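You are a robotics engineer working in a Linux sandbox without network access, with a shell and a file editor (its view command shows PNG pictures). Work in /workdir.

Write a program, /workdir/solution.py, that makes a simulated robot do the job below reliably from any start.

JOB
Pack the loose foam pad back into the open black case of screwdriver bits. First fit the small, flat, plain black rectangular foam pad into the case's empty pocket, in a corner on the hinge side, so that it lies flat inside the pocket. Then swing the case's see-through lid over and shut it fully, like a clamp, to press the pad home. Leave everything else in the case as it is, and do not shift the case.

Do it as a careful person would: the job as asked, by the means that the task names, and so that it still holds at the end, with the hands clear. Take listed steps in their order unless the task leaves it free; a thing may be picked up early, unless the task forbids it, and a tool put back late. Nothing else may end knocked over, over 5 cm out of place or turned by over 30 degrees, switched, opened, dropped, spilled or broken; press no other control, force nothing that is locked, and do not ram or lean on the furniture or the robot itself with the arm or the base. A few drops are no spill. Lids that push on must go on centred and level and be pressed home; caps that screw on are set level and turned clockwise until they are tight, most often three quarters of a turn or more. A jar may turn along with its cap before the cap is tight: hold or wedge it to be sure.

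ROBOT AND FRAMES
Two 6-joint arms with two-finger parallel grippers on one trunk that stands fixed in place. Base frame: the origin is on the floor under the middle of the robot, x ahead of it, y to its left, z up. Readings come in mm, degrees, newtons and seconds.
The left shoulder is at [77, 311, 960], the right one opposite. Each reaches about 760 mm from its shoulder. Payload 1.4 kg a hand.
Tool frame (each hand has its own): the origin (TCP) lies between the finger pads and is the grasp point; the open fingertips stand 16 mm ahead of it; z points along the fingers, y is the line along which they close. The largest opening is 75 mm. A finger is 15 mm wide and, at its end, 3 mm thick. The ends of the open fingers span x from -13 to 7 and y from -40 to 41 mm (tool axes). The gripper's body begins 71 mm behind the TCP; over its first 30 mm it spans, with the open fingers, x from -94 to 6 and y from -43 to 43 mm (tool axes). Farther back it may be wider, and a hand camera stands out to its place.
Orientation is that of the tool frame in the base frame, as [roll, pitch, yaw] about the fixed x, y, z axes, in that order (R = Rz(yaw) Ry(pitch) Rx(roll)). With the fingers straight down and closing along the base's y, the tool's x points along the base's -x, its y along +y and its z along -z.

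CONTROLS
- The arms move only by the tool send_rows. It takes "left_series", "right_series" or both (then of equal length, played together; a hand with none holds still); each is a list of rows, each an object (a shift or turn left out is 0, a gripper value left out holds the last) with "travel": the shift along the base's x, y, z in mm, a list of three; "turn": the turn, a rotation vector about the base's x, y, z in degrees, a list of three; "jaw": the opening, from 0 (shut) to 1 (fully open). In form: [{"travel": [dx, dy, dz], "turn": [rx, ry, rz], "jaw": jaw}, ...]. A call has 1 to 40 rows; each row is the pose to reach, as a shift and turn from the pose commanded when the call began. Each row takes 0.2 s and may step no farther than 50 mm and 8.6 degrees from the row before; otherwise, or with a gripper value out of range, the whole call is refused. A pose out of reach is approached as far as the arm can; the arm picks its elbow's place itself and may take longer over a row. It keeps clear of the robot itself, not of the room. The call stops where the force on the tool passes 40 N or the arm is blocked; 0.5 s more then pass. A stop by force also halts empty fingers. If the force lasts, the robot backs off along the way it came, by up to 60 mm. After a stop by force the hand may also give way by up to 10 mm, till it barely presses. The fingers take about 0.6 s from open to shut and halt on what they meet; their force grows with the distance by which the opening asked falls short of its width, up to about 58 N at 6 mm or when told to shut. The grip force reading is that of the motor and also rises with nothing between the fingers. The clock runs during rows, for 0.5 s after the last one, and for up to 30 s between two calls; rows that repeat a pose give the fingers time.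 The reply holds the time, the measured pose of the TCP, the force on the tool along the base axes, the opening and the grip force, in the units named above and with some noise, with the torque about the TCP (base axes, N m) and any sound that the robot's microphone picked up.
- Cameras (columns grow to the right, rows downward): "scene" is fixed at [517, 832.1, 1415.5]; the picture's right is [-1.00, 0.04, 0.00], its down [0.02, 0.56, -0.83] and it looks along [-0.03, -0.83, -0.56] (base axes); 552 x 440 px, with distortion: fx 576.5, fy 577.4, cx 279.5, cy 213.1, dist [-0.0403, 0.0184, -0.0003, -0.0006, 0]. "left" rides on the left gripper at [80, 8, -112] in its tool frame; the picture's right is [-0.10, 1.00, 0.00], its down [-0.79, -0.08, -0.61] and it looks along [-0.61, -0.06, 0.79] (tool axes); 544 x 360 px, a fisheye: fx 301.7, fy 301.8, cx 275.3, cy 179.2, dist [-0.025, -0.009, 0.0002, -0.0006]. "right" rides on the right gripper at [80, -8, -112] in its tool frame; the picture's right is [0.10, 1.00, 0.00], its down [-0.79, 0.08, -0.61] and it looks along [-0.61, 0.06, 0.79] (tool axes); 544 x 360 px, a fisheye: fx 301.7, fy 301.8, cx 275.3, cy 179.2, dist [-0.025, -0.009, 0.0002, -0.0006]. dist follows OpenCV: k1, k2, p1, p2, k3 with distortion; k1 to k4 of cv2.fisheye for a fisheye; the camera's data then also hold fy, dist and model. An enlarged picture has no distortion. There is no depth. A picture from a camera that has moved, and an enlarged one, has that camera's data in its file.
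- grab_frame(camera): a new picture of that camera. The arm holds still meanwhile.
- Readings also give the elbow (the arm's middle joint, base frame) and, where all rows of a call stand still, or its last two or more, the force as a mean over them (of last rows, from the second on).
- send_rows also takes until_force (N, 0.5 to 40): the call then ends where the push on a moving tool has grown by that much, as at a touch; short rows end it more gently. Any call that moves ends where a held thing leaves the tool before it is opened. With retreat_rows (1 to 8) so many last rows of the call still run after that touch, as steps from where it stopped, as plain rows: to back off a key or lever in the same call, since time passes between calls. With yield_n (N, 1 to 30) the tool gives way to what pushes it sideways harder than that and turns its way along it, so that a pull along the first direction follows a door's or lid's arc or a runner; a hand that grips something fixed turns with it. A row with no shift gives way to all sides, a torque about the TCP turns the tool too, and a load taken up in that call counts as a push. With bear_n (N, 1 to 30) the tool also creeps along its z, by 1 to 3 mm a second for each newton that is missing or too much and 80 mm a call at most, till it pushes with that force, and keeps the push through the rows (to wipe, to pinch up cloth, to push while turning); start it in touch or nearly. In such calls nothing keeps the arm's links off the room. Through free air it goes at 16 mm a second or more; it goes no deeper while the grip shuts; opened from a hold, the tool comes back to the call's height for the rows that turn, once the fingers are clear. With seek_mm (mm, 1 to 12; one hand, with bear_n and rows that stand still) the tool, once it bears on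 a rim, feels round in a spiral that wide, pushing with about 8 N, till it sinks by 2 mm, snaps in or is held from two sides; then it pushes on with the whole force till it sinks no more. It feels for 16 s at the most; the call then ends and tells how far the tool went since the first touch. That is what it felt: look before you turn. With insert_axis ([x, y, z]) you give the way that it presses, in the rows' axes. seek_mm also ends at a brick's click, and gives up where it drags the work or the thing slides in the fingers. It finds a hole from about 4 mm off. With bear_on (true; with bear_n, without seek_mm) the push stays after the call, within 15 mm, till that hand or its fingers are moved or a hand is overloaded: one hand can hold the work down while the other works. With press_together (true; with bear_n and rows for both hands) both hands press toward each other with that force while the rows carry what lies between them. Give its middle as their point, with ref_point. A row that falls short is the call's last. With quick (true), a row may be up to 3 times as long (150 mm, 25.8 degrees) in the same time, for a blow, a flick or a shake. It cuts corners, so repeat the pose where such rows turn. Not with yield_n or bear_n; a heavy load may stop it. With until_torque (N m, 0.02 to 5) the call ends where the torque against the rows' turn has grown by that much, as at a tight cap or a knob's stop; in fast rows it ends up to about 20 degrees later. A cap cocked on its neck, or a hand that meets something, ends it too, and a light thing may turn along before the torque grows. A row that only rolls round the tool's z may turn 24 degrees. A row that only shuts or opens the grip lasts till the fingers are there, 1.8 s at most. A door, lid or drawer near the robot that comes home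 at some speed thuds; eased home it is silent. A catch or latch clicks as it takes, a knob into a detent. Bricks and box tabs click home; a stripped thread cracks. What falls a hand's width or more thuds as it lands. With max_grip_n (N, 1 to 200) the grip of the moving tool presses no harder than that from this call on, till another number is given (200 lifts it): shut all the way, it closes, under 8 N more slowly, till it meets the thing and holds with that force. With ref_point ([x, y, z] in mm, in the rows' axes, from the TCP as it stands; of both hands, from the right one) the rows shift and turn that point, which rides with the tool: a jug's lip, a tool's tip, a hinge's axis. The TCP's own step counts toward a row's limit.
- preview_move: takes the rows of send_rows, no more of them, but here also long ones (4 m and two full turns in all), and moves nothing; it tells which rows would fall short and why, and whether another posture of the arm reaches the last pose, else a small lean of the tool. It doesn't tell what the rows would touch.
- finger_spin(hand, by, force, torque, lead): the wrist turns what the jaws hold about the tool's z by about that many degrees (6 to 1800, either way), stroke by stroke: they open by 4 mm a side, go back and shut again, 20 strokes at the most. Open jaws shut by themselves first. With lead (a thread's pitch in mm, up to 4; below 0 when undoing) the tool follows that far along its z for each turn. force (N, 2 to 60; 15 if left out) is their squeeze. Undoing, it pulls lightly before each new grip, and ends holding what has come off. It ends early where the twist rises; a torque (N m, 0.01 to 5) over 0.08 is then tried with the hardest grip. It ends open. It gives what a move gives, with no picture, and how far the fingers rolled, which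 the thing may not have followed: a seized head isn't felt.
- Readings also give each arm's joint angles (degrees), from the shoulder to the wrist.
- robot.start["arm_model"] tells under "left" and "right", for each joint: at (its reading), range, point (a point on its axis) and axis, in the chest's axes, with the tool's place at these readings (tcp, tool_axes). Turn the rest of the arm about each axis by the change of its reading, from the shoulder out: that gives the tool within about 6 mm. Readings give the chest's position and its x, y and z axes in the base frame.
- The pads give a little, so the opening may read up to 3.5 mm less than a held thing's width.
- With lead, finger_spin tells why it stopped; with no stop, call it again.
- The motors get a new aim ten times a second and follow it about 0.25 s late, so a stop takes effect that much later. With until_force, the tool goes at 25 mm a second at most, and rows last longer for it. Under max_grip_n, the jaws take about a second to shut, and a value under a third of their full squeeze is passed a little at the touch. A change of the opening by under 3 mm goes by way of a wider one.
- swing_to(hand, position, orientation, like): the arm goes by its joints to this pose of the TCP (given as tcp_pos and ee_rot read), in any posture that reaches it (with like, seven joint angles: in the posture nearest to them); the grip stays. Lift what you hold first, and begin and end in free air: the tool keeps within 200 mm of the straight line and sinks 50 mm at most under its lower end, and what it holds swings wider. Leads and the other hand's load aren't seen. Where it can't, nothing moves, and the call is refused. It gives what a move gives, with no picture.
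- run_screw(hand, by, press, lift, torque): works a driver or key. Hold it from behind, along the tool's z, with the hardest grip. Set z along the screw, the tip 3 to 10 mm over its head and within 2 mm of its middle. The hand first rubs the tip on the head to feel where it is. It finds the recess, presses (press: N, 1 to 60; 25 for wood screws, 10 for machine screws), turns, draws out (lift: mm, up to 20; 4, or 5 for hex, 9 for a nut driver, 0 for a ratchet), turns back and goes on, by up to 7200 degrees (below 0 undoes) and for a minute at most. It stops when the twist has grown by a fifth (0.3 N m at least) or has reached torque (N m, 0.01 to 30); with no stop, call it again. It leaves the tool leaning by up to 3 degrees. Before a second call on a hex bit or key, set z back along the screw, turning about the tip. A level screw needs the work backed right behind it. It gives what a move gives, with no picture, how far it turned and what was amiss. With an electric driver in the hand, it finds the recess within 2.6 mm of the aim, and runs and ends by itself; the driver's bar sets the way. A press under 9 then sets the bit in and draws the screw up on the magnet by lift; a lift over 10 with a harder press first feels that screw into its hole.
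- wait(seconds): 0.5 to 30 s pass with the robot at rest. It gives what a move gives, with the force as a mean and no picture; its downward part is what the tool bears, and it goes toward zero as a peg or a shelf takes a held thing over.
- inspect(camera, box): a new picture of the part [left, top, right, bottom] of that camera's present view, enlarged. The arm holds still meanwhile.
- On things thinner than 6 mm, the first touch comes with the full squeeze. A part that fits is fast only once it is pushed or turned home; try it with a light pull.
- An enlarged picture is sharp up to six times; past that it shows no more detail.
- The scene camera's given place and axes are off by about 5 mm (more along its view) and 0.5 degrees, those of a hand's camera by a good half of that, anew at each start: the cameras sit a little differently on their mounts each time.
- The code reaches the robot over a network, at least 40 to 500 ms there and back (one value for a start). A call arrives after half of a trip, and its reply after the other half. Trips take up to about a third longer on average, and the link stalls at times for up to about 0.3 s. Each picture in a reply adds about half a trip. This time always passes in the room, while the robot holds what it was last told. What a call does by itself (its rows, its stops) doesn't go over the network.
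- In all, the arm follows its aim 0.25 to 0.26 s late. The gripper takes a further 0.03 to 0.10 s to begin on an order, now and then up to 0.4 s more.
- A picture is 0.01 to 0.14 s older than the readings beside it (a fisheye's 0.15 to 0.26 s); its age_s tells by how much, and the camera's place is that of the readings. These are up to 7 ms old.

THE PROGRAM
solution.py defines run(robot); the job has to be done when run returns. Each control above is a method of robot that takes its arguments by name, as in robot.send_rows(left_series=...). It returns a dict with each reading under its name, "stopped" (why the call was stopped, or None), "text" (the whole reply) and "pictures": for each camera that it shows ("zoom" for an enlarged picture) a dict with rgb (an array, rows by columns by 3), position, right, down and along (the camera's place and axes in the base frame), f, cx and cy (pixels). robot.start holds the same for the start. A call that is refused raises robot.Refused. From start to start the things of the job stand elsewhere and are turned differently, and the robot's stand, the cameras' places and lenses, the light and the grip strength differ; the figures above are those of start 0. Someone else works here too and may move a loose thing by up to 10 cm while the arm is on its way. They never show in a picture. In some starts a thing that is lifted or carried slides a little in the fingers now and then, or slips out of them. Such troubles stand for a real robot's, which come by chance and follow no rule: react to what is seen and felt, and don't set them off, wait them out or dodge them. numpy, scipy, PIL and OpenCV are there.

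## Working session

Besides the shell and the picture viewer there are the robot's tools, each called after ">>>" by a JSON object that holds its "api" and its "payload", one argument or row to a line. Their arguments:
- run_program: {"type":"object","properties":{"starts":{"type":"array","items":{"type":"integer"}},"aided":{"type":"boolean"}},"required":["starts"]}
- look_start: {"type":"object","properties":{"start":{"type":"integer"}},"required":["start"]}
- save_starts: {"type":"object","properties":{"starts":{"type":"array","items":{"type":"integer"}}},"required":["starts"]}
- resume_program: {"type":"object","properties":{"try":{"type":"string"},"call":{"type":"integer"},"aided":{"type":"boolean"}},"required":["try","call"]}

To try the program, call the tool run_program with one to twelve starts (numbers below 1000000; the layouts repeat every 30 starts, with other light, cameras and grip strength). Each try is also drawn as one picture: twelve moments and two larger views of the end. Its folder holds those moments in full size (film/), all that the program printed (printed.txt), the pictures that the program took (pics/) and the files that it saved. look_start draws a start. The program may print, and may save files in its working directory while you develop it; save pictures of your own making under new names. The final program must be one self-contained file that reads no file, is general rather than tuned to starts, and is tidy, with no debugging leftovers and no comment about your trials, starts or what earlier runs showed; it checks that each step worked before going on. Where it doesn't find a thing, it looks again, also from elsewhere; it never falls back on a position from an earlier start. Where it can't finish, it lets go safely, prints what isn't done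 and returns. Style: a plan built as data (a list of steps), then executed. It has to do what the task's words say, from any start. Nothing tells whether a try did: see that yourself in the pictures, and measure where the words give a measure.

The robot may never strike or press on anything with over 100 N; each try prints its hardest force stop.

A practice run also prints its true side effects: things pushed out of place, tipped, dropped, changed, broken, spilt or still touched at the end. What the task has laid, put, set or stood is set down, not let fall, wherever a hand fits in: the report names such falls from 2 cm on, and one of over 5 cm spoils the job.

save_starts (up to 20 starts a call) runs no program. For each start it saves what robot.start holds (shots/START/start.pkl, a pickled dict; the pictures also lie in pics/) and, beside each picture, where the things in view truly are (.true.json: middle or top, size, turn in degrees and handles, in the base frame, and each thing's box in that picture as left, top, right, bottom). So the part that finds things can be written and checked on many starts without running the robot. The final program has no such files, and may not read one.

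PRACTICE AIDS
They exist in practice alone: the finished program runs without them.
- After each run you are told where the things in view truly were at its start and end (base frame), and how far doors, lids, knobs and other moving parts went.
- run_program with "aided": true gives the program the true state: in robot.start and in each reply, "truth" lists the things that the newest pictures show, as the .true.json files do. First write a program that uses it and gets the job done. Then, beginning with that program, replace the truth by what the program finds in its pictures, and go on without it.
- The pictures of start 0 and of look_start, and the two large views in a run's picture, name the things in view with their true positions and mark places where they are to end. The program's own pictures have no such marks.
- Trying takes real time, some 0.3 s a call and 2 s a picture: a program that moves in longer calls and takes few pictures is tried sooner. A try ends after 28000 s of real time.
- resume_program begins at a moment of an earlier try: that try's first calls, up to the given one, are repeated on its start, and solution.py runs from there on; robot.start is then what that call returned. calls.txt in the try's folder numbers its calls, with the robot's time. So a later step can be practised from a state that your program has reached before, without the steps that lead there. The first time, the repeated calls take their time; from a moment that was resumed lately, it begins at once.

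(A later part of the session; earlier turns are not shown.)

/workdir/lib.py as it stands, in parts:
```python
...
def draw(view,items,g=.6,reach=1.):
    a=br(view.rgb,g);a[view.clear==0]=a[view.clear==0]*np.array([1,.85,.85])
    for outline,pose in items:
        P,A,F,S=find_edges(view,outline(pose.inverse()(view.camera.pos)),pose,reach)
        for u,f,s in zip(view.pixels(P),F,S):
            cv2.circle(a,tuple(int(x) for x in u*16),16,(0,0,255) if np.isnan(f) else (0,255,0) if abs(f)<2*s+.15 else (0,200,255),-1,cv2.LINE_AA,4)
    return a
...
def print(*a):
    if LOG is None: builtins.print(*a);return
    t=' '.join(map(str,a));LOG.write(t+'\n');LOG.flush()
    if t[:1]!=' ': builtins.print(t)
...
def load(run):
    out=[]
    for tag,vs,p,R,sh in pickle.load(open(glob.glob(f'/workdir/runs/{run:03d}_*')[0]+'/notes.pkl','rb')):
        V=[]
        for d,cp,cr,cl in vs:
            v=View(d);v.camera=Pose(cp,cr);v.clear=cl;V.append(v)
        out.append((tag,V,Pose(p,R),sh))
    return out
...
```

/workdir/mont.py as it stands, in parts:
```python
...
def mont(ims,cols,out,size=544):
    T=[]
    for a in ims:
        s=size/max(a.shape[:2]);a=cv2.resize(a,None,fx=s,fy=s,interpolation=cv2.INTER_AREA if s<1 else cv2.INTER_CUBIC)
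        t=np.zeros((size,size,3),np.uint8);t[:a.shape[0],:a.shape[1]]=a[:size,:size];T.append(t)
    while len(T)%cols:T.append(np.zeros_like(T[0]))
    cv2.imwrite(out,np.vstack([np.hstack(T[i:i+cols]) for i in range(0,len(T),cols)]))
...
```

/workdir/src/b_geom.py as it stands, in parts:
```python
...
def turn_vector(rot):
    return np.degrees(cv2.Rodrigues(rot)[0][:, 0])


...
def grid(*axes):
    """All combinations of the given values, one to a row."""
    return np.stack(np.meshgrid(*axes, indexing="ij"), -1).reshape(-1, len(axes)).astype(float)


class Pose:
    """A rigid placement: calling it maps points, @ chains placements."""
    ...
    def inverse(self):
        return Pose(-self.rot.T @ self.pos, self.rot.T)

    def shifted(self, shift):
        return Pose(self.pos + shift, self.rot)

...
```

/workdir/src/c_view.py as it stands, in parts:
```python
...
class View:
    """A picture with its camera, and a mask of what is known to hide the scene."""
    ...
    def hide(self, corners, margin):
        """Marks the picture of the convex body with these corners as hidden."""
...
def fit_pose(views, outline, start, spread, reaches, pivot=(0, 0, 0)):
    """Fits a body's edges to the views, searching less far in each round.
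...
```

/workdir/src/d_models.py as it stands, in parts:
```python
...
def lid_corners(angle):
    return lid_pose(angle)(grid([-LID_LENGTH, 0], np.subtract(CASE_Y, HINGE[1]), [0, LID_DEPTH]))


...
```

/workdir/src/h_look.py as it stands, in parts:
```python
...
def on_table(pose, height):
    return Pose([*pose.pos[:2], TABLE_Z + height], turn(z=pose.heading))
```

```bash
cd /workdir && for s in 0 1; do echo "#### $s"; grep -v -e settle -e fingers -e "track pad" runs/020_start$s/log.txt | cut -c1-170 | sed 's/array//; s/  */ /g' | head -95; done
```

```text
#### 0
 == find the case
 spot case pos [595.98 -46.42 709.75] rot [-0.7 -0.54] hd 0.1 share 0.84
 == find the pad
 spot pad 0.88 pos [562.33 207.42 735.19] rot [-0.58 0.83] hd 136.3 share 0.92
 == reach for the pad
 grip left 20 False
 travel right 0.0 0.0 9
 travel left 0.0 0.0 12
 spot pad 0.74 pos [546.31 281.63 726.6 ] rot [0.18 5.93] hd 129.2 share 0.96
 grip left 20 False
 travel left 0.0 0.0 4
 spot pad 0.84 pos [537.15 290.03 723.82] rot [-3.53 -2.59] hd 130.6 share 1.00
 == grip the pad
 closing
 closed, moved [ 0.3 0.5 0.1 0.06 -0.07 0.03]
 grip along -3.1 height 3.8 cant 1.1 gap 30.3 force 12.1
 == bring the pad to the case
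 travel left 0.0 0.0 22
bring the pad to the case: the pad needs another grip to reach the pocket
 == find the pad
 travel left 0.0 0.0 3
 travel left 0.0 0.0 15
 spot pad 0.85 pos [542.28 50.37 722.22] rot [-1.5 0.14] hd 5.1 share 1.00
 == reach for the pad
 grip right 32 True
 travel right 0.0 0.0 16
 spot pad 0.76 pos [540.29 47.02 723.13] rot [-1.01 0.02] hd 7.9 share 1.00
 == grip the pad
 closing
 closed, moved [ 0.9 -0.4 1.8 -0.01 0.1 0. ]
 grip along -0.6 height 5.6 cant 1.0 gap 30.3 force 8.6
 == bring the pad to the case
 travel right 0.0 0.0 3
 grip along -0.6 height 5.6 cant 0.5 gap 30.3 force 8.7
 spot case pos [595.49 -40.06 719.47] rot [-0.18 0.54] hd 1.7 share 0.70
 == lower the pad into the pocket
 slide -0.10048013018578328 gap 30.3
 track case pos [595.8 -42.28 717.39] rot [-0.23 2.06] hd 1.1 share 0.73
 >> rel [-20.94 37.5 36.39] [ 0.16 -2.23 0.46] true (([-20. , 37. , 35.5]), -91.0, 0)
 slide -0.27402007158625313 gap 30.3
 track case pos [597.42 -42.13 717.7 ] rot [-0.07 -1.91] hd 2.6 share 0.94
 >> rel [ 2.69 -0.29 35.69] [ 0.1 1.78 -1.31] true (([ 3. , 0. , 34.5]), -91.0, 2)
 slide 0.13124722127399432 gap 30.3
 track case pos [594.32 -39.83 718.51] rot [-0.1 0.16] hd 2.6 share 0.88
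 >> rel [ 1.58 -2.75 24.04] [ 0.11 -0.19 -0.36] true (([ 2. , -3. , 23.5]), -91.0, 1)
 landing [ 0.95 -3.05 22. ] miss 3.57
 slide 0.13915331920659127 gap 30.3
 track case pos [594.21 -39.51 717.71] rot [-0.08 0.14] hd 2.7 share 0.90
 >> rel [ 2.02 -0.16 28.35] [ 0.1 -0.24 -0.24] true (([ 2. , 0. , 27.5]), -90.0, 1)
 landing [ 0.11 -1.08 22. ] miss 1.11
 slide 0.18160363888584655 gap 30.3
 track case pos [594.52 -40.97 718.06] rot [ 0.23 -0.21] hd 2.5 share 0.93
 >> rel [-0.66 -0.95 19.37] [-0.39 0.56 -0.1 ] true (([ 0. , -2. , 18.5]), -90.0, 1)
 tips 5.6 sunk 2.628003854952979
 == let go of the pad
 == see that the pad lies flat
 track case pos [593.83 -38.37 717.68] rot [-0.3 1.51] hd 2.8 share 0.86
 >> true pad (([-1. , 1. , 2.5]), -90.0, 0)
 track case pos [594.29 -38.4 717.75] rot [ 0.33 -1.4 ] hd 2.7 share 0.89
 >> true pad (([0. , 1. , 2.5]), -90.0, 0)
 seat tips at [-2.56 0.73 13.68]
 == swing the lid over
 lid right 28
 travel right 0.0 0.0 16
 behind pos [593.54 -38.62 720. ] rot [0. 0.] hd 0.1 share 0.00
 >> lid behind (123.8, [619.0, -99.0, 742.0]) tip [ 74.28 -90.28 65.8 ] [-7.2 -2.2 1.1] None
 swept pos [593.54 -38.62 720. ] rot [0. 0.] hd 0.1 share 0.00
 >> lid swept (26.1, [619.0, -99.0, 742.0]) tip [-43.32 -89.03 59.18] [ 1.6 -0.8 3. ] None
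 !! send_rows None ['heard: click']
 == press the lid shut
 travel right 0.0 0.0 18
 front pos [591.82 -37.41 717.17] rot [-0.28 0.87] hd 2.1 share 1.00
 lid gap 0.9 pos [591.82 -37.41 717.17] rot [-0.28 0.87] hd 2.1 share 1.00
 pressed pos [593.54 -38.62 720. ] rot [0. 0.] hd 0.1 share 0.00
 >> lid pressed (-0.0, [627.0, -98.0, 742.0]) tip [-50.91 -58.12 33.18] [-9.3 -3.6 9.5] None
 front pos [599.68 -34.35 717.87] rot [-0.11 0.75] hd 1.4 share 1.00
 lid gap 1.0 pos [599.68 -34.35 717.87] rot [-0.11 0.75] hd 1.4 share 1.00
 == take the hands away
 travel right 0.0 0.0 13
#### 1
 == find the case
 spot case pos [538.1 -40.68 711.95] rot [-0.24 -0.26] hd -0.0 share 0.84
 == find the pad
 spot pad 1.08 pos [484.55 37.08 721.3 ] rot [0.25 0.01] hd 62.9 share 0.99
 == reach for the pad
 grip right 20 True
 travel left 0.0 0.0 5
 travel right 0.0 0.0 12
 spot pad 0.81 pos [429.48 41.58 716.61] rot [3.11 3.44] hd 62.6 share 1.00
 grip right 23 True
 travel right 0.0 0.0 3
 spot pad 0.75 pos [436.37 42.14 715.41] rot [ 0.04 -0.05] hd 62.7 share 1.00
 == grip the pad
 closing
 closed, moved [ 0.8 0.3 0.6 0.14 0.04 -0.06]
 grip along -4.5 height 3.7 cant 1.1 gap 30.3 force 12.6
 == bring the pad to the case
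 travel right 0.0 0.0 12
 grip along -5.1 height 3.5 cant 1.0 gap 30.3 force 12.6
 spot case pos [548.16 -55.02 712.71] rot [-1.38 0.21] hd -0.7 share 0.96
 == lower the pad into the pocket
 slide -0.11570072250432108 gap 30.3
 track case pos [547.7 -51.26 709.86] rot [0.42 0.2 ] hd -0.6 share 0.83
 >> rel [-17.1 34.65 36.04] [-0.07 -0.87 -0.14] true (([-16. , 34. , 34.5]), 90.0, 1)
 slide -0.11526138867946331 gap 30.3
 track case pos [547.72 -49.59 710.74] rot [0.28 0.23] hd -0.6 share 0.89
 >> rel [-0.71 -2.07 32. ] [-0.46 -0.19 -0.07] true (([ 0. , -2. , 30.5]), 90.0, 1)
 slide -0.12148800049331689 gap 30.3
 track case pos [548.56 -49.69 710.28] rot [-0.07 0.12] hd -0.6 share 0.91
 >> rel [ 1.06 0.27 27.65] [ 0.16 -0.01 0.09] true (([ 2. , 0. , 25.5]), 90.0, 1)
 landing [-0.83 -0.79 22. ] miss 0.73
 slide 1.5116541819330733 gap 30.3
 track case pos [547.41 -49.78 710.73] rot [ 0.08 -0.03] hd -0.6 share 0.92
 >> rel [-0.15 -0.41 20.37] [-0.3 0.52 0.01] true (([ 0. , -1. , 19.5]), 90.0, 1)
 tips 3.5 sunk 1.634895791422764
 == let go of the pad
 == see that the pad lies flat
 track case pos [548.47 -50.11 710.61] rot [-0.05 -0.05] hd -0.6 share 0.86
 >> true pad (([ 0. , -1. , 2.5]), 90.0, 0)
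 track case pos [548. -50.92 710.19] rot [0.01 0.05] hd -0.7 share 0.91
 >> true pad (([ 0. , -1. , 2.5]), 90.0, 0)
 seat tips at [-1.76 1.18 13.84]
 == swing the lid over
 lid right 20
 travel right 0.0 0.0 17
 behind pos [548.03 -50.93 720. ] rot [0. 0.] hd -0.0 share 0.00
 >> lid behind (123.7, [569.0, -101.0, 742.0]) tip [ 73.9 -90.99 69.36] [-9.5 -2.3 -0.1] None
 swept pos [548.03 -50.93 720. ] rot [0. 0.] hd -0.0 share 0.00
 >> lid swept (123.7, [569.0, -101.0, 742.0]) tip [-42.51 -89.6 58.82] [ 1.1 -1.5 1.5] None
 == press the lid shut
 travel right 0.0 0.0 18
 front pos [539.95 -53.4 718.99] rot [0.36 0.42] hd -0.5 share 0.84
 lid gap nan pos [539.95 -53.4 718.99] rot [0.36 0.42] hd -0.5 share 0.84
press the lid shut: the lid has not come down
 == swing the lid over
 lid right 20
 travel right 0.0 0.0 17
 behind pos [548.03 -50.93 720. ] rot [0. 0.] hd -0.0 share 0.00
 >> lid behind (123.7, [569.0, -101.0, 742.0]) tip [ 74.63 -89.09 71.57] [-5.6 -1.8 0.7] None
 swept pos [548.03 -50.93 720. ] rot [0. 0.] hd -0.0 share 0.00
 >> lid swept (123.7, [569.0, -101.0, 742.0]) tip [-43.54 -88.98 60.21] [-0.1 -0.6 2.4] None
 == press the lid shut
 travel right 0.0 0.0 18
 front pos [539.89 -53.15 719.01] rot [0.35 0.41] hd -0.5 share 0.83
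 lid gap nan pos [539.89 -53.15 719.01] rot [0.35 0.41] hd -0.5 share 0.83
press the lid shut: the lid has not come down
 == swing the lid over
 lid right 20
 travel right 0.0 0.0 17
 behind pos [548.03 -50.93 720. ] rot [0. 0.] hd -0.0 share 0.00
 >> lid behind (123.7, [569.0, -101.0, 742.0]) tip [ 73.2 -91.01 71.36] [-7.1 -2.4 1.1] None
 swept pos [548.03 -50.93 720. ] rot [0. 0.] hd -0.0 share 0.00
 >> lid swept (123.9, [569.0, -101.0, 742.0]) tip [-44.38 -89.24 59.06] [3.2 0.2 0. ] None
 == press the lid shut
 travel right 0.0 0.0 18
 front pos [539.69 -53.23 718.98] rot [0.37 0.43] hd -0.4 share 0.83
 lid gap nan pos [539.69 -53.23 718.98] rot [0.37 0.43] hd -0.4 share 0.83
press the lid shut: the lid has not come down
 == swing the lid over
 lid right 20
 travel right 0.0 0.0 17
 behind pos [548.03 -50.93 720. ] rot [0. 0.] hd -0.0 share 0.00
 >> lid behind (123.9, [569.0, -101.0, 742.0]) tip [ 73.6 -90.6 72.06] [-7.6 -1.9 -0.4] None
 swept pos [548.03 -50.93 720. ] rot [0. 0.] hd -0.0 share 0.00
 >> lid swept (124.0, [569.0, -101.0, 742.0]) tip [-43.67 -89.74 59.18] [-1.6 -0.3 3.1] None
 == press the lid shut
 travel right 0.0 0.0 18
 front pos [539.73 -53.42 718.98] rot [0.36 0.42] hd -0.5 share 0.83
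 lid gap nan pos [539.73 -53.42 718.98] rot [0.36 0.42] hd -0.5 share 0.83
press the lid shut: the lid has not come down
 == swing the lid over
 lid right 20
 travel right 0.0 0.0 17
 behind pos [548.03 -50.93 720. ] rot [0. 0.] hd -0.0 share 0.00
 >> lid behind (124.0, [569.0, -101.0, 742.0]) tip [ 74.83 -89.65 72.07] [-4. -1.1 0.5] None
```

```bash
cd /workdir && for s in 2 3; do echo "#### $s"; grep -v -e settle -e fingers runs/020_start$s/log.txt | cut -c1-170 | sed 's/array//; s/  */ /g' | head -125; done
```

```text
#### 2
 == find the case
 spot case pos [536.59 -36.14 718.95] rot [0.71 0.05] hd 0.3 share 0.92
 == find the pad
 spot pad 0.92 pos [550.21 222.32 741.93] rot [-0.73 0.13] hd 136.8 share 0.93
 == reach for the pad
 grip left 32 True
 travel right 0.0 0.0 9
 travel left 0.0 0.0 10
 spot pad 0.41 pos [554.25 240.65 719.63] rot [2.58 0.87] hd 136.2 share 0.93
 == grip the pad
 track pad pos [556.3 244.83 720.86] rot [ 0.09 -0.1 ] hd -43.7 share 0.98
 track pad pos [556.12 245.28 721.26] rot [0.06 0.05] hd -43.6 share 0.99
 closing
 closed, moved [ 0.1 -0.9 0.1 -0. -0.12 -0.15]
 track pad pos [555.58 244.58 721.72] rot [ 0.18 -0.25] hd -43.7 share 0.99
 grip along -0.2 height 4.3 cant 0.7 gap 30.3 force 12.3
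 == bring the pad to the case
 travel left 0.0 0.0 20
 track pad pos [485.77 32.86 758.22] rot [-0.03 1.03] hd 0.2 share 1.00
 grip along -1.2 height 4.3 cant 1.1 gap 30.3 force 12.2
 spot case pos [540.81 -36.54 709.64] rot [1.73 1.77] hd -1.3 share 0.93
 == lower the pad into the pocket
 slide -0.13678903781566804 gap 30.3
 track case pos [542.88 -37.62 714.07] rot [-0.26 0.48] hd -1.3 share 0.80
 >> rel [-20.54 36.52 31.45] [ 0.52 -0.58 -0.18] true (([-20. , 36. , 29.5]), 90.0, 0)
 slide -0.0832709285080116 gap 30.3
 track case pos [543.99 -36.23 715.28] rot [ 0.08 -0.26] hd -1.0 share 0.90
 >> rel [-1.68 -0.83 30.23] [ 0.25 0.38 -0.35] true (([-2. , -1. , 29.5]), 90.0, 1)
 slide -0.22976082818863064 gap 30.3
 track case pos [544.8 -34.48 715.76] rot [ 0.05 -0.07] hd -0.8 share 0.90
 >> rel [-0.64 -3.29 25.83] [-0.32 0.33 -0.39] true (([-1. , -3. , 24.5]), 90.0, 1)
 landing [-1.71 -2.49 22. ] miss 2.87
 slide -0.1026897626012698 gap 30.3
 track case pos [545.17 -34.34 715.43] rot [-0.05 0.11] hd -0.8 share 0.90
 >> rel [-0.02 -1.22 26.78] [ 0.05 -0.08 0.2 ] true (([ 0. , -1. , 25.5]), 90.0, 0)
 landing [-1.36 -0.23 22. ] miss 1.32
 slide -0.11377683071021133 gap 30.3
 track case pos [544.97 -34.92 715.78] rot [-0.08 0.01] hd -0.9 share 0.91
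 >> rel [ 0.98 -0.63 26.52] [0.14 0.11 0.1 ] true (([ 1. , -1. , 25.5]), 90.0, 1)
 landing [-0.28 0.3 22. ] miss 0.63
 slide -0.024081693180894852 gap 30.3
 track case pos [544.51 -34.7 715.88] rot [ 0.23 -0.28] hd -0.8 share 0.93
 >> rel [-0.75 0.19 18.79] [ 0.25 0.9 -0.04] true (([-1. , 0. , 18.5]), 90.0, 1)
 tips 4.3 sunk 3.20618235829226
 == let go of the pad
 == see that the pad lies flat
 track case pos [544.76 -35.36 716.12] rot [-0.24 0.2 ] hd -0.9 share 0.88
 >> true pad (([0. , 0. , 2.5]), 90.0, 0)
 track case pos [545.46 -34.85 715.26] rot [0.11 0.07] hd -1.0 share 0.87
 >> true pad (([ 0. , -1. , 2.5]), 90.0, 0)
 seat tips at [-3.4 0.36 13.11]
 == swing the lid over
 lid right 16
 travel left 0.0 0.0 17
 travel right 0.0 0.0 18
 behind pos [545.49 -34.91 720. ] rot [0. 0.] hd 0.3 share 0.00
 >> lid behind (123.4, [570.0, -101.0, 742.0]) tip [ 73.17 -89.56 71.8 ] [-7.2 -2.4 -1.3] None
 swept pos [545.49 -34.91 720. ] rot [0. 0.] hd 0.3 share 0.00
 >> lid swept (32.7, [570.0, -101.0, 742.0]) tip [-31.62 -86.8 75.37] [ 1.3 -0.3 2.5] None
 == press the lid shut
 !! send_rows stopped in row 3 (right hand): the held thing left the tool; the commanded pose is now the measured one ['stopped in row 3 (right hand): the held thing lef
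 travel right 0.0 0.0 18
 resync [ 8.33 1.19 15.22 -0.59 -2.51 0.51]
 !! send_rows stopped in row 1 (right hand): the held thing left the tool; the commanded pose is now the measured one ['stopped in row 1 (right hand): the held thing lef
 front pos [540.02 -40.17 719.31] rot [-0.05 0.02] hd 0.1 share 0.12
press the lid shut: the hand camera does not show the case's front
 == swing the lid over
 lid right 16
 travel right 0.0 0.0 16
 !! send_rows None ['heard: click']
 behind pos [545.49 -34.91 720. ] rot [0. 0.] hd 0.3 share 0.00
 >> lid behind (-0.0, [556.0, -121.0, 742.0]) tip [ 69.8 -89. 66.75] [-7.3 -2.5 0.9] None
 swept pos [545.49 -34.91 720. ] rot [0. 0.] hd 0.3 share 0.00
 >> lid swept (-0.0, [556.0, -121.0, 742.0]) tip [-36.95 -86.79 69.48] [ 1. -0.3 4.1] None
 == press the lid shut
 travel right 0.0 0.0 18
 front pos [538.36 -44.37 720.58] rot [-0.16 -0.57] hd -2.7 share 0.87
 lid gap -0.4 pos [538.36 -44.37 720.58] rot [-0.16 -0.57] hd -2.7 share 0.87
 pressed pos [545.49 -34.91 720. ] rot [0. 0.] hd 0.3 share 0.00
 >> lid pressed (-0.0, [555.0, -121.0, 742.0]) tip [-61.05 -59.79 38.64] [-3.9 -0.9 16.5] None
 front pos [540.25 -44.9 720.76] rot [-0.14 -0.6 ] hd -2.8 share 0.86
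 lid gap -0.3 pos [540.25 -44.9 720.76] rot [-0.14 -0.6 ] hd -2.8 share 0.86
 == take the hands away
 travel right 0.0 0.0 13
#### 3
 == find the case
 spot case pos [493.42 -89.63 715.94] rot [-0.13 -0.34] hd -0.1 share 0.83
 == find the pad
 spot pad 1.01 pos [488.98 138.99 724.15] rot [ 0.22 -0.1 ] hd 19.3 share 0.93
 == reach for the pad
 grip left 32 True
 travel right 0.0 0.0 7
 travel left 0.0 0.0 13
 spot pad 0.96 pos [485.49 134.61 727.01] rot [ 0.27 -1.6 ] hd 18.9 share 1.00
 == grip the pad
 track pad pos [485.4 135.94 726.25] rot [-0.01 -0.36] hd 19.2 share 1.00
 track pad pos [484.84 135.88 726.15] rot [0.09 0.18] hd 19.2 share 1.00
 closing
 closed, moved [ 0.8 -0.3 0.3 -0.1 -0.24 -0.11]
 track pad pos [485.71 133.94 727.31] rot [-0.55 0.13] hd 19.1 share 0.91
 grip along -1.6 height 3.8 cant 0.0 gap 30.1 force 13.9
 == bring the pad to the case
 travel left 0.0 0.0 15
 track pad pos [443.07 -17.37 751.78] rot [ 0.33 -0.45] hd -0.1 share 1.00
 grip along -1.8 height 7.7 cant 0.0 gap 30.4 force 8.3
 == find the pad
 travel left 0.0 0.0 15
 !! send_rows stopped in row 5 (left hand): the held thing left the tool; the commanded pose is now the measured one ['stopped in row 5 (left hand): the held thing left 
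 travel left 0.0 0.0 12
 resync [-5.43 3.88 -1.76 0.09 0.47 0.01]
 spot pad 0.99 pos [490.63 137.38 724.02] rot [ 0.26 -0.09] hd 19.0 share 0.97
 == reach for the pad
 grip left 32 True
 travel left 0.0 0.0 12
 spot pad 0.89 pos [486.16 131.24 725.99] rot [-0.33 0.08] hd 18.7 share 1.00
 == grip the pad
 track pad pos [486.12 131.67 726.06] rot [0. 0.] hd 18.7 share 0.00
grip the pad: the pad is not where it should be
 == find the pad
 travel left 0.0 0.0 12
 spot pad 1.03 pos [451.64 193.16 724.05] rot [ 0.24 -0.19] hd 18.7 share 0.89
 == reach for the pad
 grip left 32 True
 travel left 0.0 0.0 10
 spot pad 0.86 pos [447.45 189.16 725.41] rot [0.3 0.05] hd 18.5 share 1.00
 == grip the pad
 track pad pos [447.46 190.88 726.02] rot [-0.1 -0.17] hd 18.8 share 1.00
 track pad pos [447.14 190.67 726.7 ] rot [-0.03 0.06] hd 18.8 share 1.00
 closing
 closed, moved [ 0.1 -0.8 0.7 0.04 0.12 -0.15]
 track pad pos [447.69 189.13 727.48] rot [0.44 0.22] hd 18.6 share 1.00
 grip along -1.9 height 4.0 cant 0.3 gap 29.8 force 14.2
 == bring the pad to the case
 travel left 0.0 0.0 19
 track pad pos [448.31 -21.21 760.54] rot [-0.14 -0.28] hd -0.0 share 1.00
 grip along -2.0 height 4.0 cant 0.0 gap 30.3 force 8.7
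 spot case pos [ 495.03 -108.92 723.16] rot [-1.52 -1.71] hd -22.7 share 0.16
bring the pad to the case: the hand camera does not show the case
 == find the pad
 travel left 0.0 0.0 19
 !! send_rows stopped in row 18 (left hand): the held thing left the tool; the commanded pose is now the measured one ['stopped in row 18 (left hand): the held thing lef
find the pad: the left arm was stopped (stopped in row 18 (left hand): the held thing left the tool; the commanded pose is now the measured one)
 == find the pad
 travel left 0.0 0.0 3
 resync [-1.18 1.26 -1.31 -0.2 0.3 -0.23]
 travel left 0.0 0.0 11
 spot pad 1.02 pos [458.61 149.71 724.35] rot [ 0.11 -0.14] hd 12.9 share 0.97
 == reach for the pad
 grip left 32 True
 travel left 0.0 0.0 11
 spot pad 0.93 pos [454.03 144.12 726.41] rot [-0.22 -0.16] hd 12.7 share 1.00
 == grip the pad
 track pad pos [454.12 146.72 726.57] rot [ 0.13 -0.16] hd 12.9 share 1.00
 track pad pos [453.45 145.37 726.57] rot [-0.14 0.02] hd 12.7 share 1.00
 closing
 closed, moved [0.1 0.3 0.6 0. 0. 0.1]
 track pad pos [453.9 145.53 727.35] rot [0.24 0.47] hd 12.7 share 1.00
 grip along -1.1 height 3.9 cant 0.0 gap 30.0 force 11.9
 == bring the pad to the case
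 travel left 0.0 0.0 15
 track pad pos [445.46 -18.63 757.51] rot [-0.12 -0.14] hd 0.3 share 1.00
 grip along -1.3 height 4.0 cant 0.0 gap 30.1 force 8.9
 spot case pos [ 500.35 -110.76 720.46] rot [-1.98 -4.42] hd -20.6 share 0.20
bring the pad to the case: the hand camera does not show the case
Not done: find the pad; reach for the pad; grip the pad; bring the pad to the case; lower the pad into the pocket; let go of the pad; see that the pad lies flat; swing th
 travel left 0.0 0.0 15
 travel left 0.0 0.0 12
```

```bash
cd /workdir && cat > show.py <<'E'
import sys,glob,cv2,pickle
from mont import mont
ims=[]
size=int(sys.argv[1])
for spec in sys.argv[2:]:
    run,start,tags=spec.split(':')
    d='runs/%03d_start%s'%(int(run),start)
    N=[n[0] for n in pickle.load(open(d+'/notes.pkl','rb'))]
    for t in tags.split(','):
        if t[0].isdigit():
            x,_,y=t.partition('-');sel=range(int(x),int(y or x)+1)
        else: sel=[i for i,n in enumerate(N) if n.startswith(t)]
        for i in sel: ims+=[cv2.imread(f) for f in sorted(glob.glob(d+'/n%03d_*.jpg'%i))[-1:]]
mont(ims,min(len(ims),max(1,1640//size)),'pics/a.png',size)
E
python show.py 544 20:2:behind,swept,front "20:3:spot case"
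```

```text
(no output)
```

View /workdir/pics/a.png

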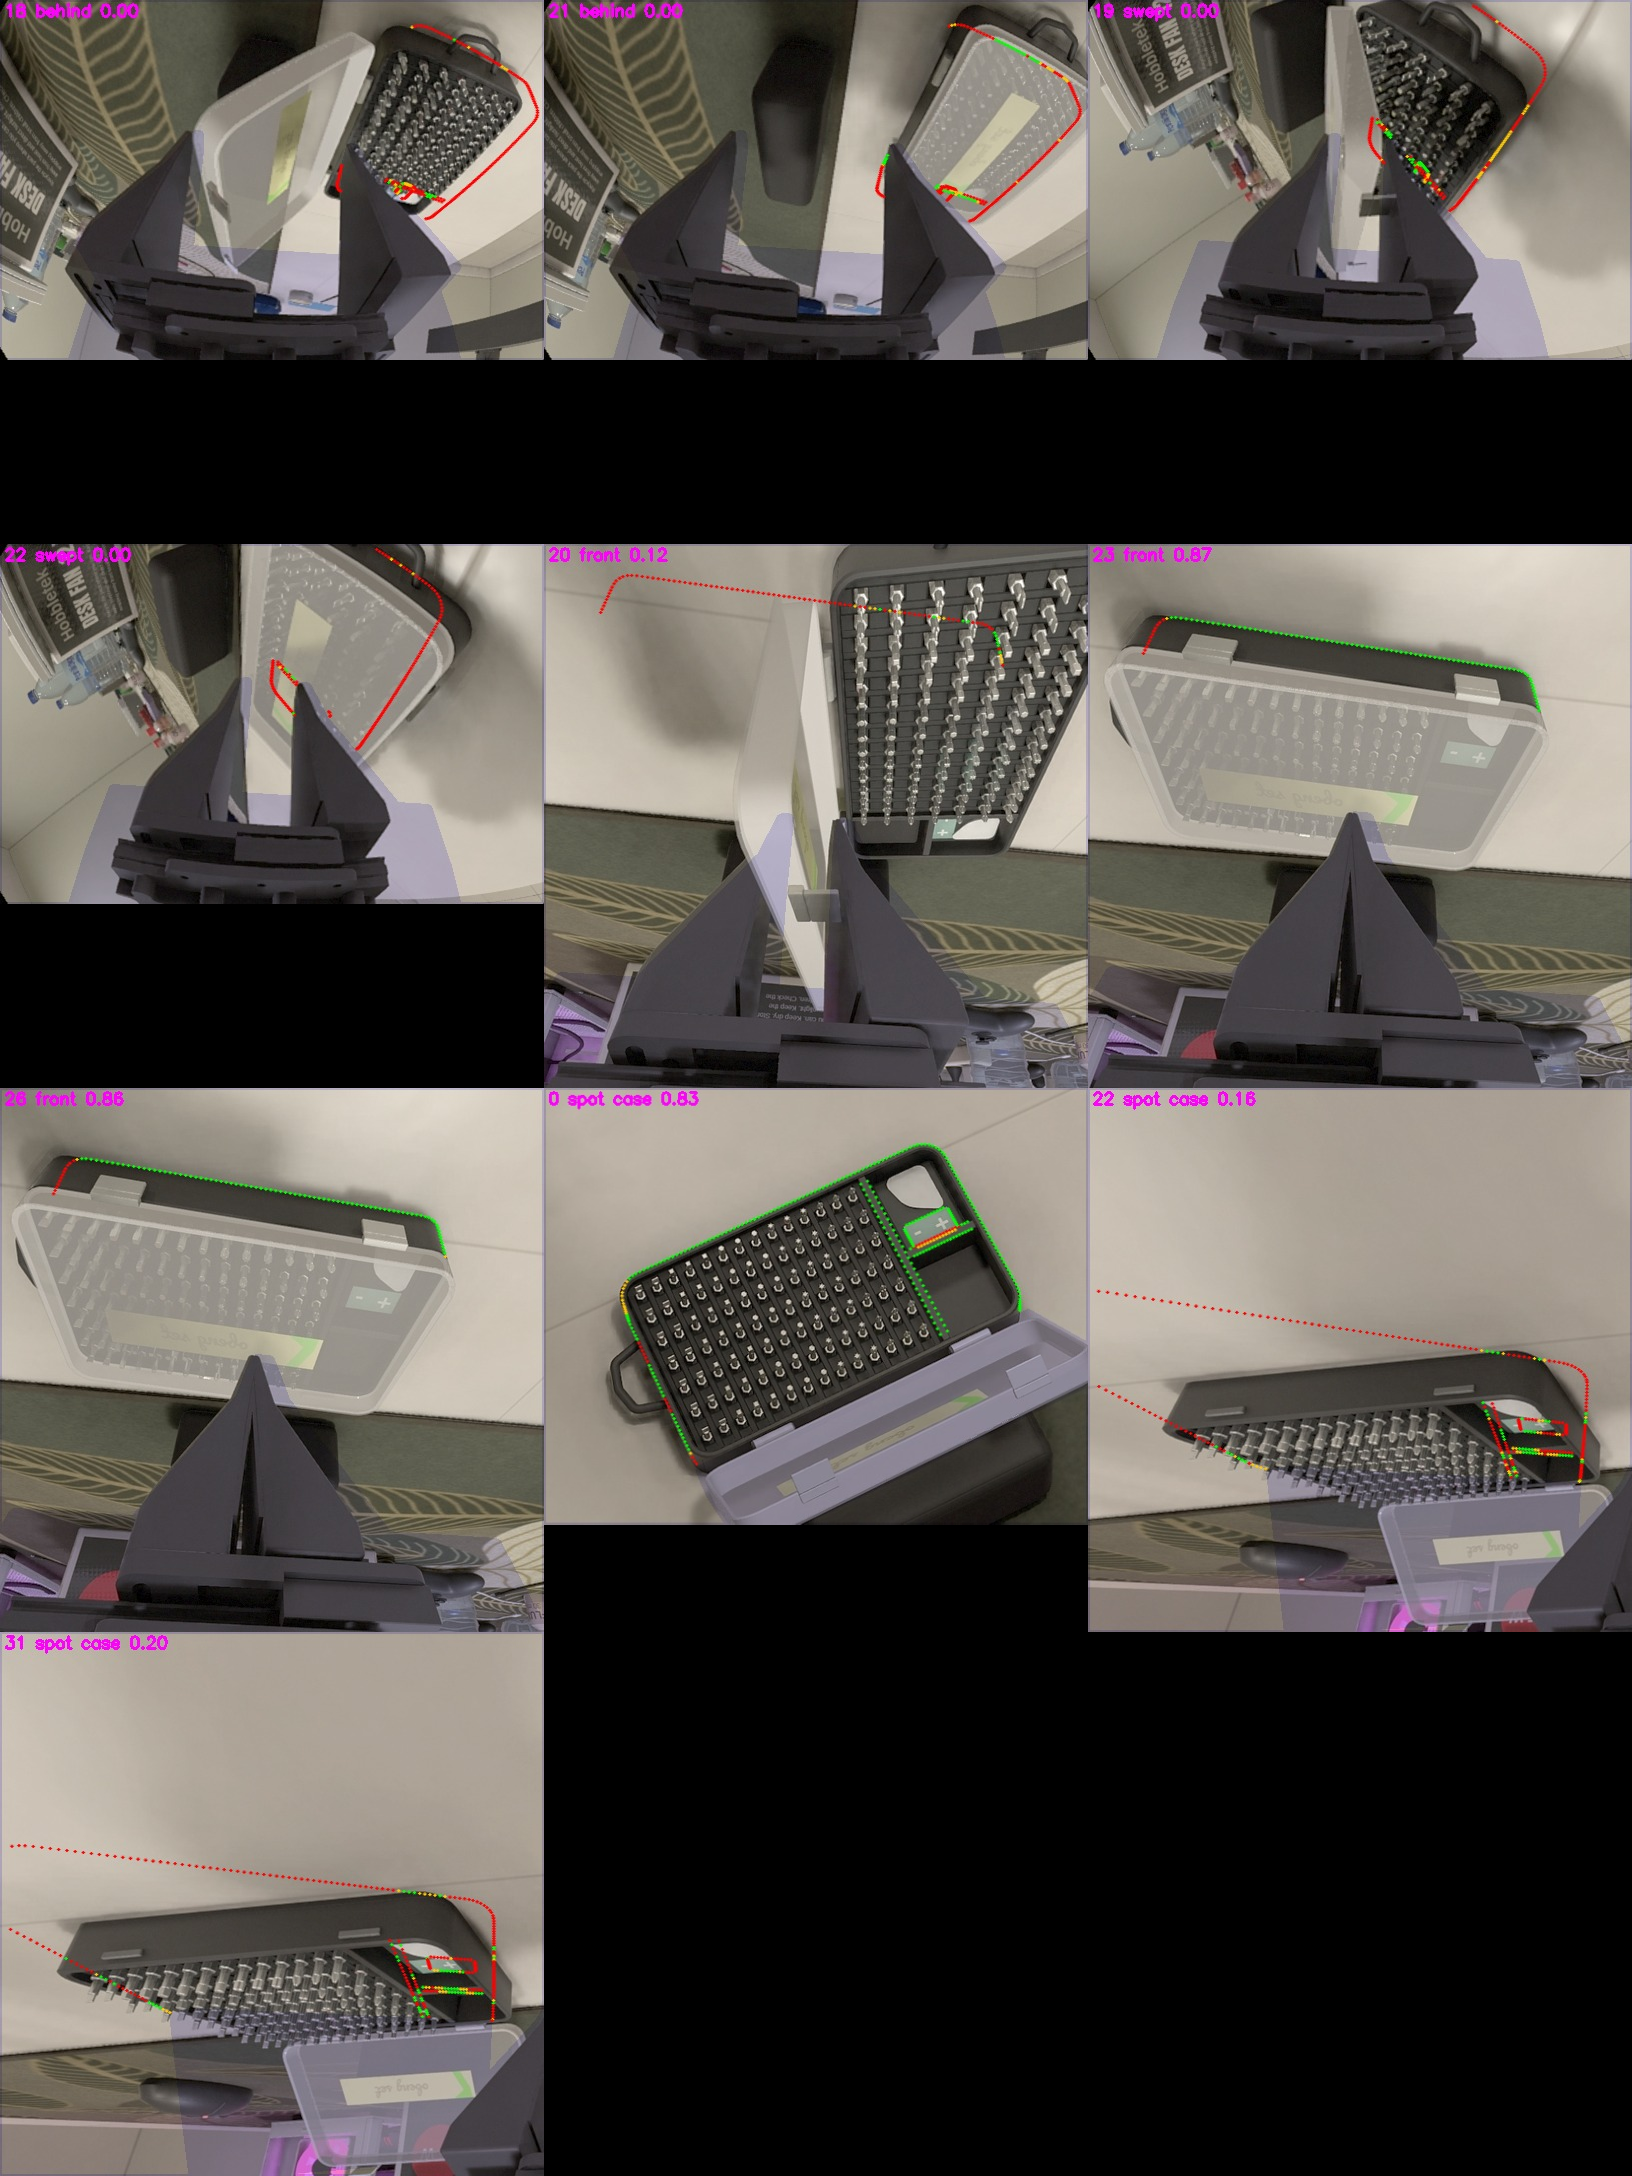

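```bash
cd /workdir && cat >> lib.py <<'E'
from PIL import Image
def pic(p):
    d=json.load(open(p+'.json'));d['rgb']=np.array(Image.open(p+'.png').convert('RGB'));return d
def loadn(run,start):
    out=[]
    for tag,vs,p,R,sh in pickle.load(open(f'/workdir/runs/{run:03d}_start{start}/notes.pkl','rb')):
        V=[]
        for d,cp,cr,cl in vs:
            v=View(d);v.camera=Pose(cp,cr);v.clear=cl;V.append(v)
        out.append((tag,V,Pose(p,R),sh))
    return out
def wide_of(run,start,v):
    """fisheye picture that goes with an enlarged view"""
    best=min(glob.glob(f'/workdir/runs/{run:03d}_start{start}/pics/*_[lr]*[0-9a-z]t.json'),key=lambda f:np.linalg.norm(np.array(json.load(open(f))['position'])-v.data['position']))
    w=View(pic(best[:-5]));w.camera=v.camera@View(v.data).camera.inverse()@w.camera
    return w
E
cat > t20.py <<'E'
from lib import *
import time
def multi(w,case,outline,tilt=3):
    out=[]
    for sh in grid([-10,0,10],[-10,0,10],[0]):
        out.append(fit_pose([w],outline,case.shifted(sh),[12,12,8,tilt,tilt,5],[10,8,5,4,3,2,1.5],CASE_MIDDLE))
    return sorted(out,key=lambda o:-o[1])
ims=[]
for run,s,idx in ((20,3,22),(20,3,31),(20,0,None),(20,1,None),(20,2,None),(19,29,None),(20,0,'behind'),(20,1,'behind'),(20,2,'behind'),(19,29,'behind')):
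    N=loadn(run,s);case=on_table(N[0][2],0)
    if idx is None: idx=[i for i,n in enumerate(N) if n[0]=='spot case'][-1]
    if idx=='behind': w=[n for n in N if n[0]=='behind'][0][1][0]
    else: w=wide_of(run,s,N[idx][1][0])
    w.hide(case(lid_corners(124)),1)
    t=time.time();o=multi(w,case,case_details)
    print(s,idx,'%.1fs'%(time.time()-t),case.pos)
    for p,sh in o[:3]+o[-1:]: print('    ',p.pos,turn_vector(p.rot),'%.2f'%sh)
    ims.append(draw(w,[(case_details,o[0][0])],reach=1.5))
cv2.imwrite('pics/a.png',np.vstack([np.hstack(ims[i:i+3]) for i in (0,3,6)]))
E
OMP_NUM_THREADS=1 python t20.py
```

```text
3 22 1.0s [493.42 -89.63 720.  ]
     [490.16 -99.91 723.84] [-1.41  0.49 -0.84] 0.90
     [490.18 -99.92 723.83] [-1.41  0.48 -0.84] 0.90
     [490.2  -99.92 723.83] [-1.4   0.47 -0.83] 0.90
     [492.17 -78.12 723.43] [ 1.66 -0.91  2.21] 0.34
3 31 0.9s [493.42 -89.63 720.  ]
     [489.66 -99.74 723.33] [-1.22  0.83 -0.84] 0.87
     [489.65 -99.74 723.34] [-1.22  0.83 -0.84] 0.87
     [489.68 -99.75 723.32] [-1.22  0.82 -0.84] 0.87
     [492.7  -77.9  722.23] [ 1.09 -0.66  1.65] 0.32
0 18 0.9s [595.98 -46.42 720.  ]
     [598.09 -40.82 718.09] [-0.54  0.96  2.04] 0.91
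     [598.09 -40.81 718.09] [-0.54  0.96  2.04] 0.91
     [598.12 -40.82 718.08] [-0.54  0.95  2.04] 0.91
     [602.95 -52.37 716.83] [ 0.73 -1.07  1.47] 0.51
1 11 1.0s [538.1  -40.68 720.  ]
     [548.2  -55.61 711.95] [-1.45  0.44 -0.75] 0.94
     [548.19 -55.61 711.96] [-1.45  0.45 -0.74] 0.94
     [548.21 -55.61 711.95] [-1.45  0.44 -0.75] 0.94
     [538.26 -32.99 722.55] [-1.91  1.16 -1.26] 0.38
2 9 1.0s [536.59 -36.14 720.  ]
     [540.85 -36.78 709.18] [ 1.65  1.97 -1.21] 0.85
     [540.85 -36.78 709.19] [ 1.65  1.96 -1.21] 0.85
     [540.86 -36.79 709.18] [ 1.65  1.96 -1.22] 0.85
     [551.6  -47.86 720.4 ] [-1.59  0.72  2.35] 0.25
29 14 1.0s [541.75 -37.55 720.  ]
     [540.25 -45.87 718.75] [ 0.37 -0.15 -2.18] 0.79
     [540.24 -45.86 718.75] [ 0.37 -0.15 -2.18] 0.79
     [540.28 -45.88 718.73] [ 0.37 -0.15 -2.19] 0.79
     [556.09 -28.87 720.54] [-2.86 -0.6   0.66] 0.21
0 behind 0.8s [595.98 -46.42 720.  ]
     [596.08 -41.33 722.08] [ 0.04 -0.59  3.48] 0.87
     [596.11 -41.35 722.07] [ 0.01 -0.54  3.49] 0.87
     [596.02 -41.21 722.04] [ 0.15 -0.62  3.41] 0.87
     [590.75 -51.09 714.79] [ 0.34 -1.53  3.33] 0.57
1 behind 0.8s [538.1  -40.68 720.  ]
     [550.44 -45.16 717.01] [ 1.98 -0.78 -0.25] 0.79
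     [550.24 -44.95 716.96] [ 2.15 -0.98 -0.37] 0.78
     [552.79 -24.77 719.88] [ 1.13 -0.13  0.34] 0.66
     [521.39 -28.96 723.55] [-0.11 -0.37 -0.43] 0.09
2 behind 0.7s [536.59 -36.14 720.  ]
     [552.15 -29.05 714.65] [-0.87 -3.25  1.86] 0.71
     [552.09 -28.97 714.64] [-0.8  -3.31  1.81] 0.71
     [533.9  -32.19 721.43] [-0.05  0.48  3.58] 0.28
     [531.51 -45.02 718.39] [-0.71 -1.33  1.29] 0.18
29 behind 0.7s [541.75 -37.55 720.  ]
     [545.09 -39.25 720.83] [ 1.28 -1.24 -1.95] 0.80
     [545.45 -39.44 721.34] [ 1.3  -1.38 -1.99] 0.80
     [545.41 -39.41 721.31] [ 1.33 -1.39 -2.01] 0.80
     [546.32 -26.64 721.69] [ 0.56 -1.08 -1.49] 0.67
```

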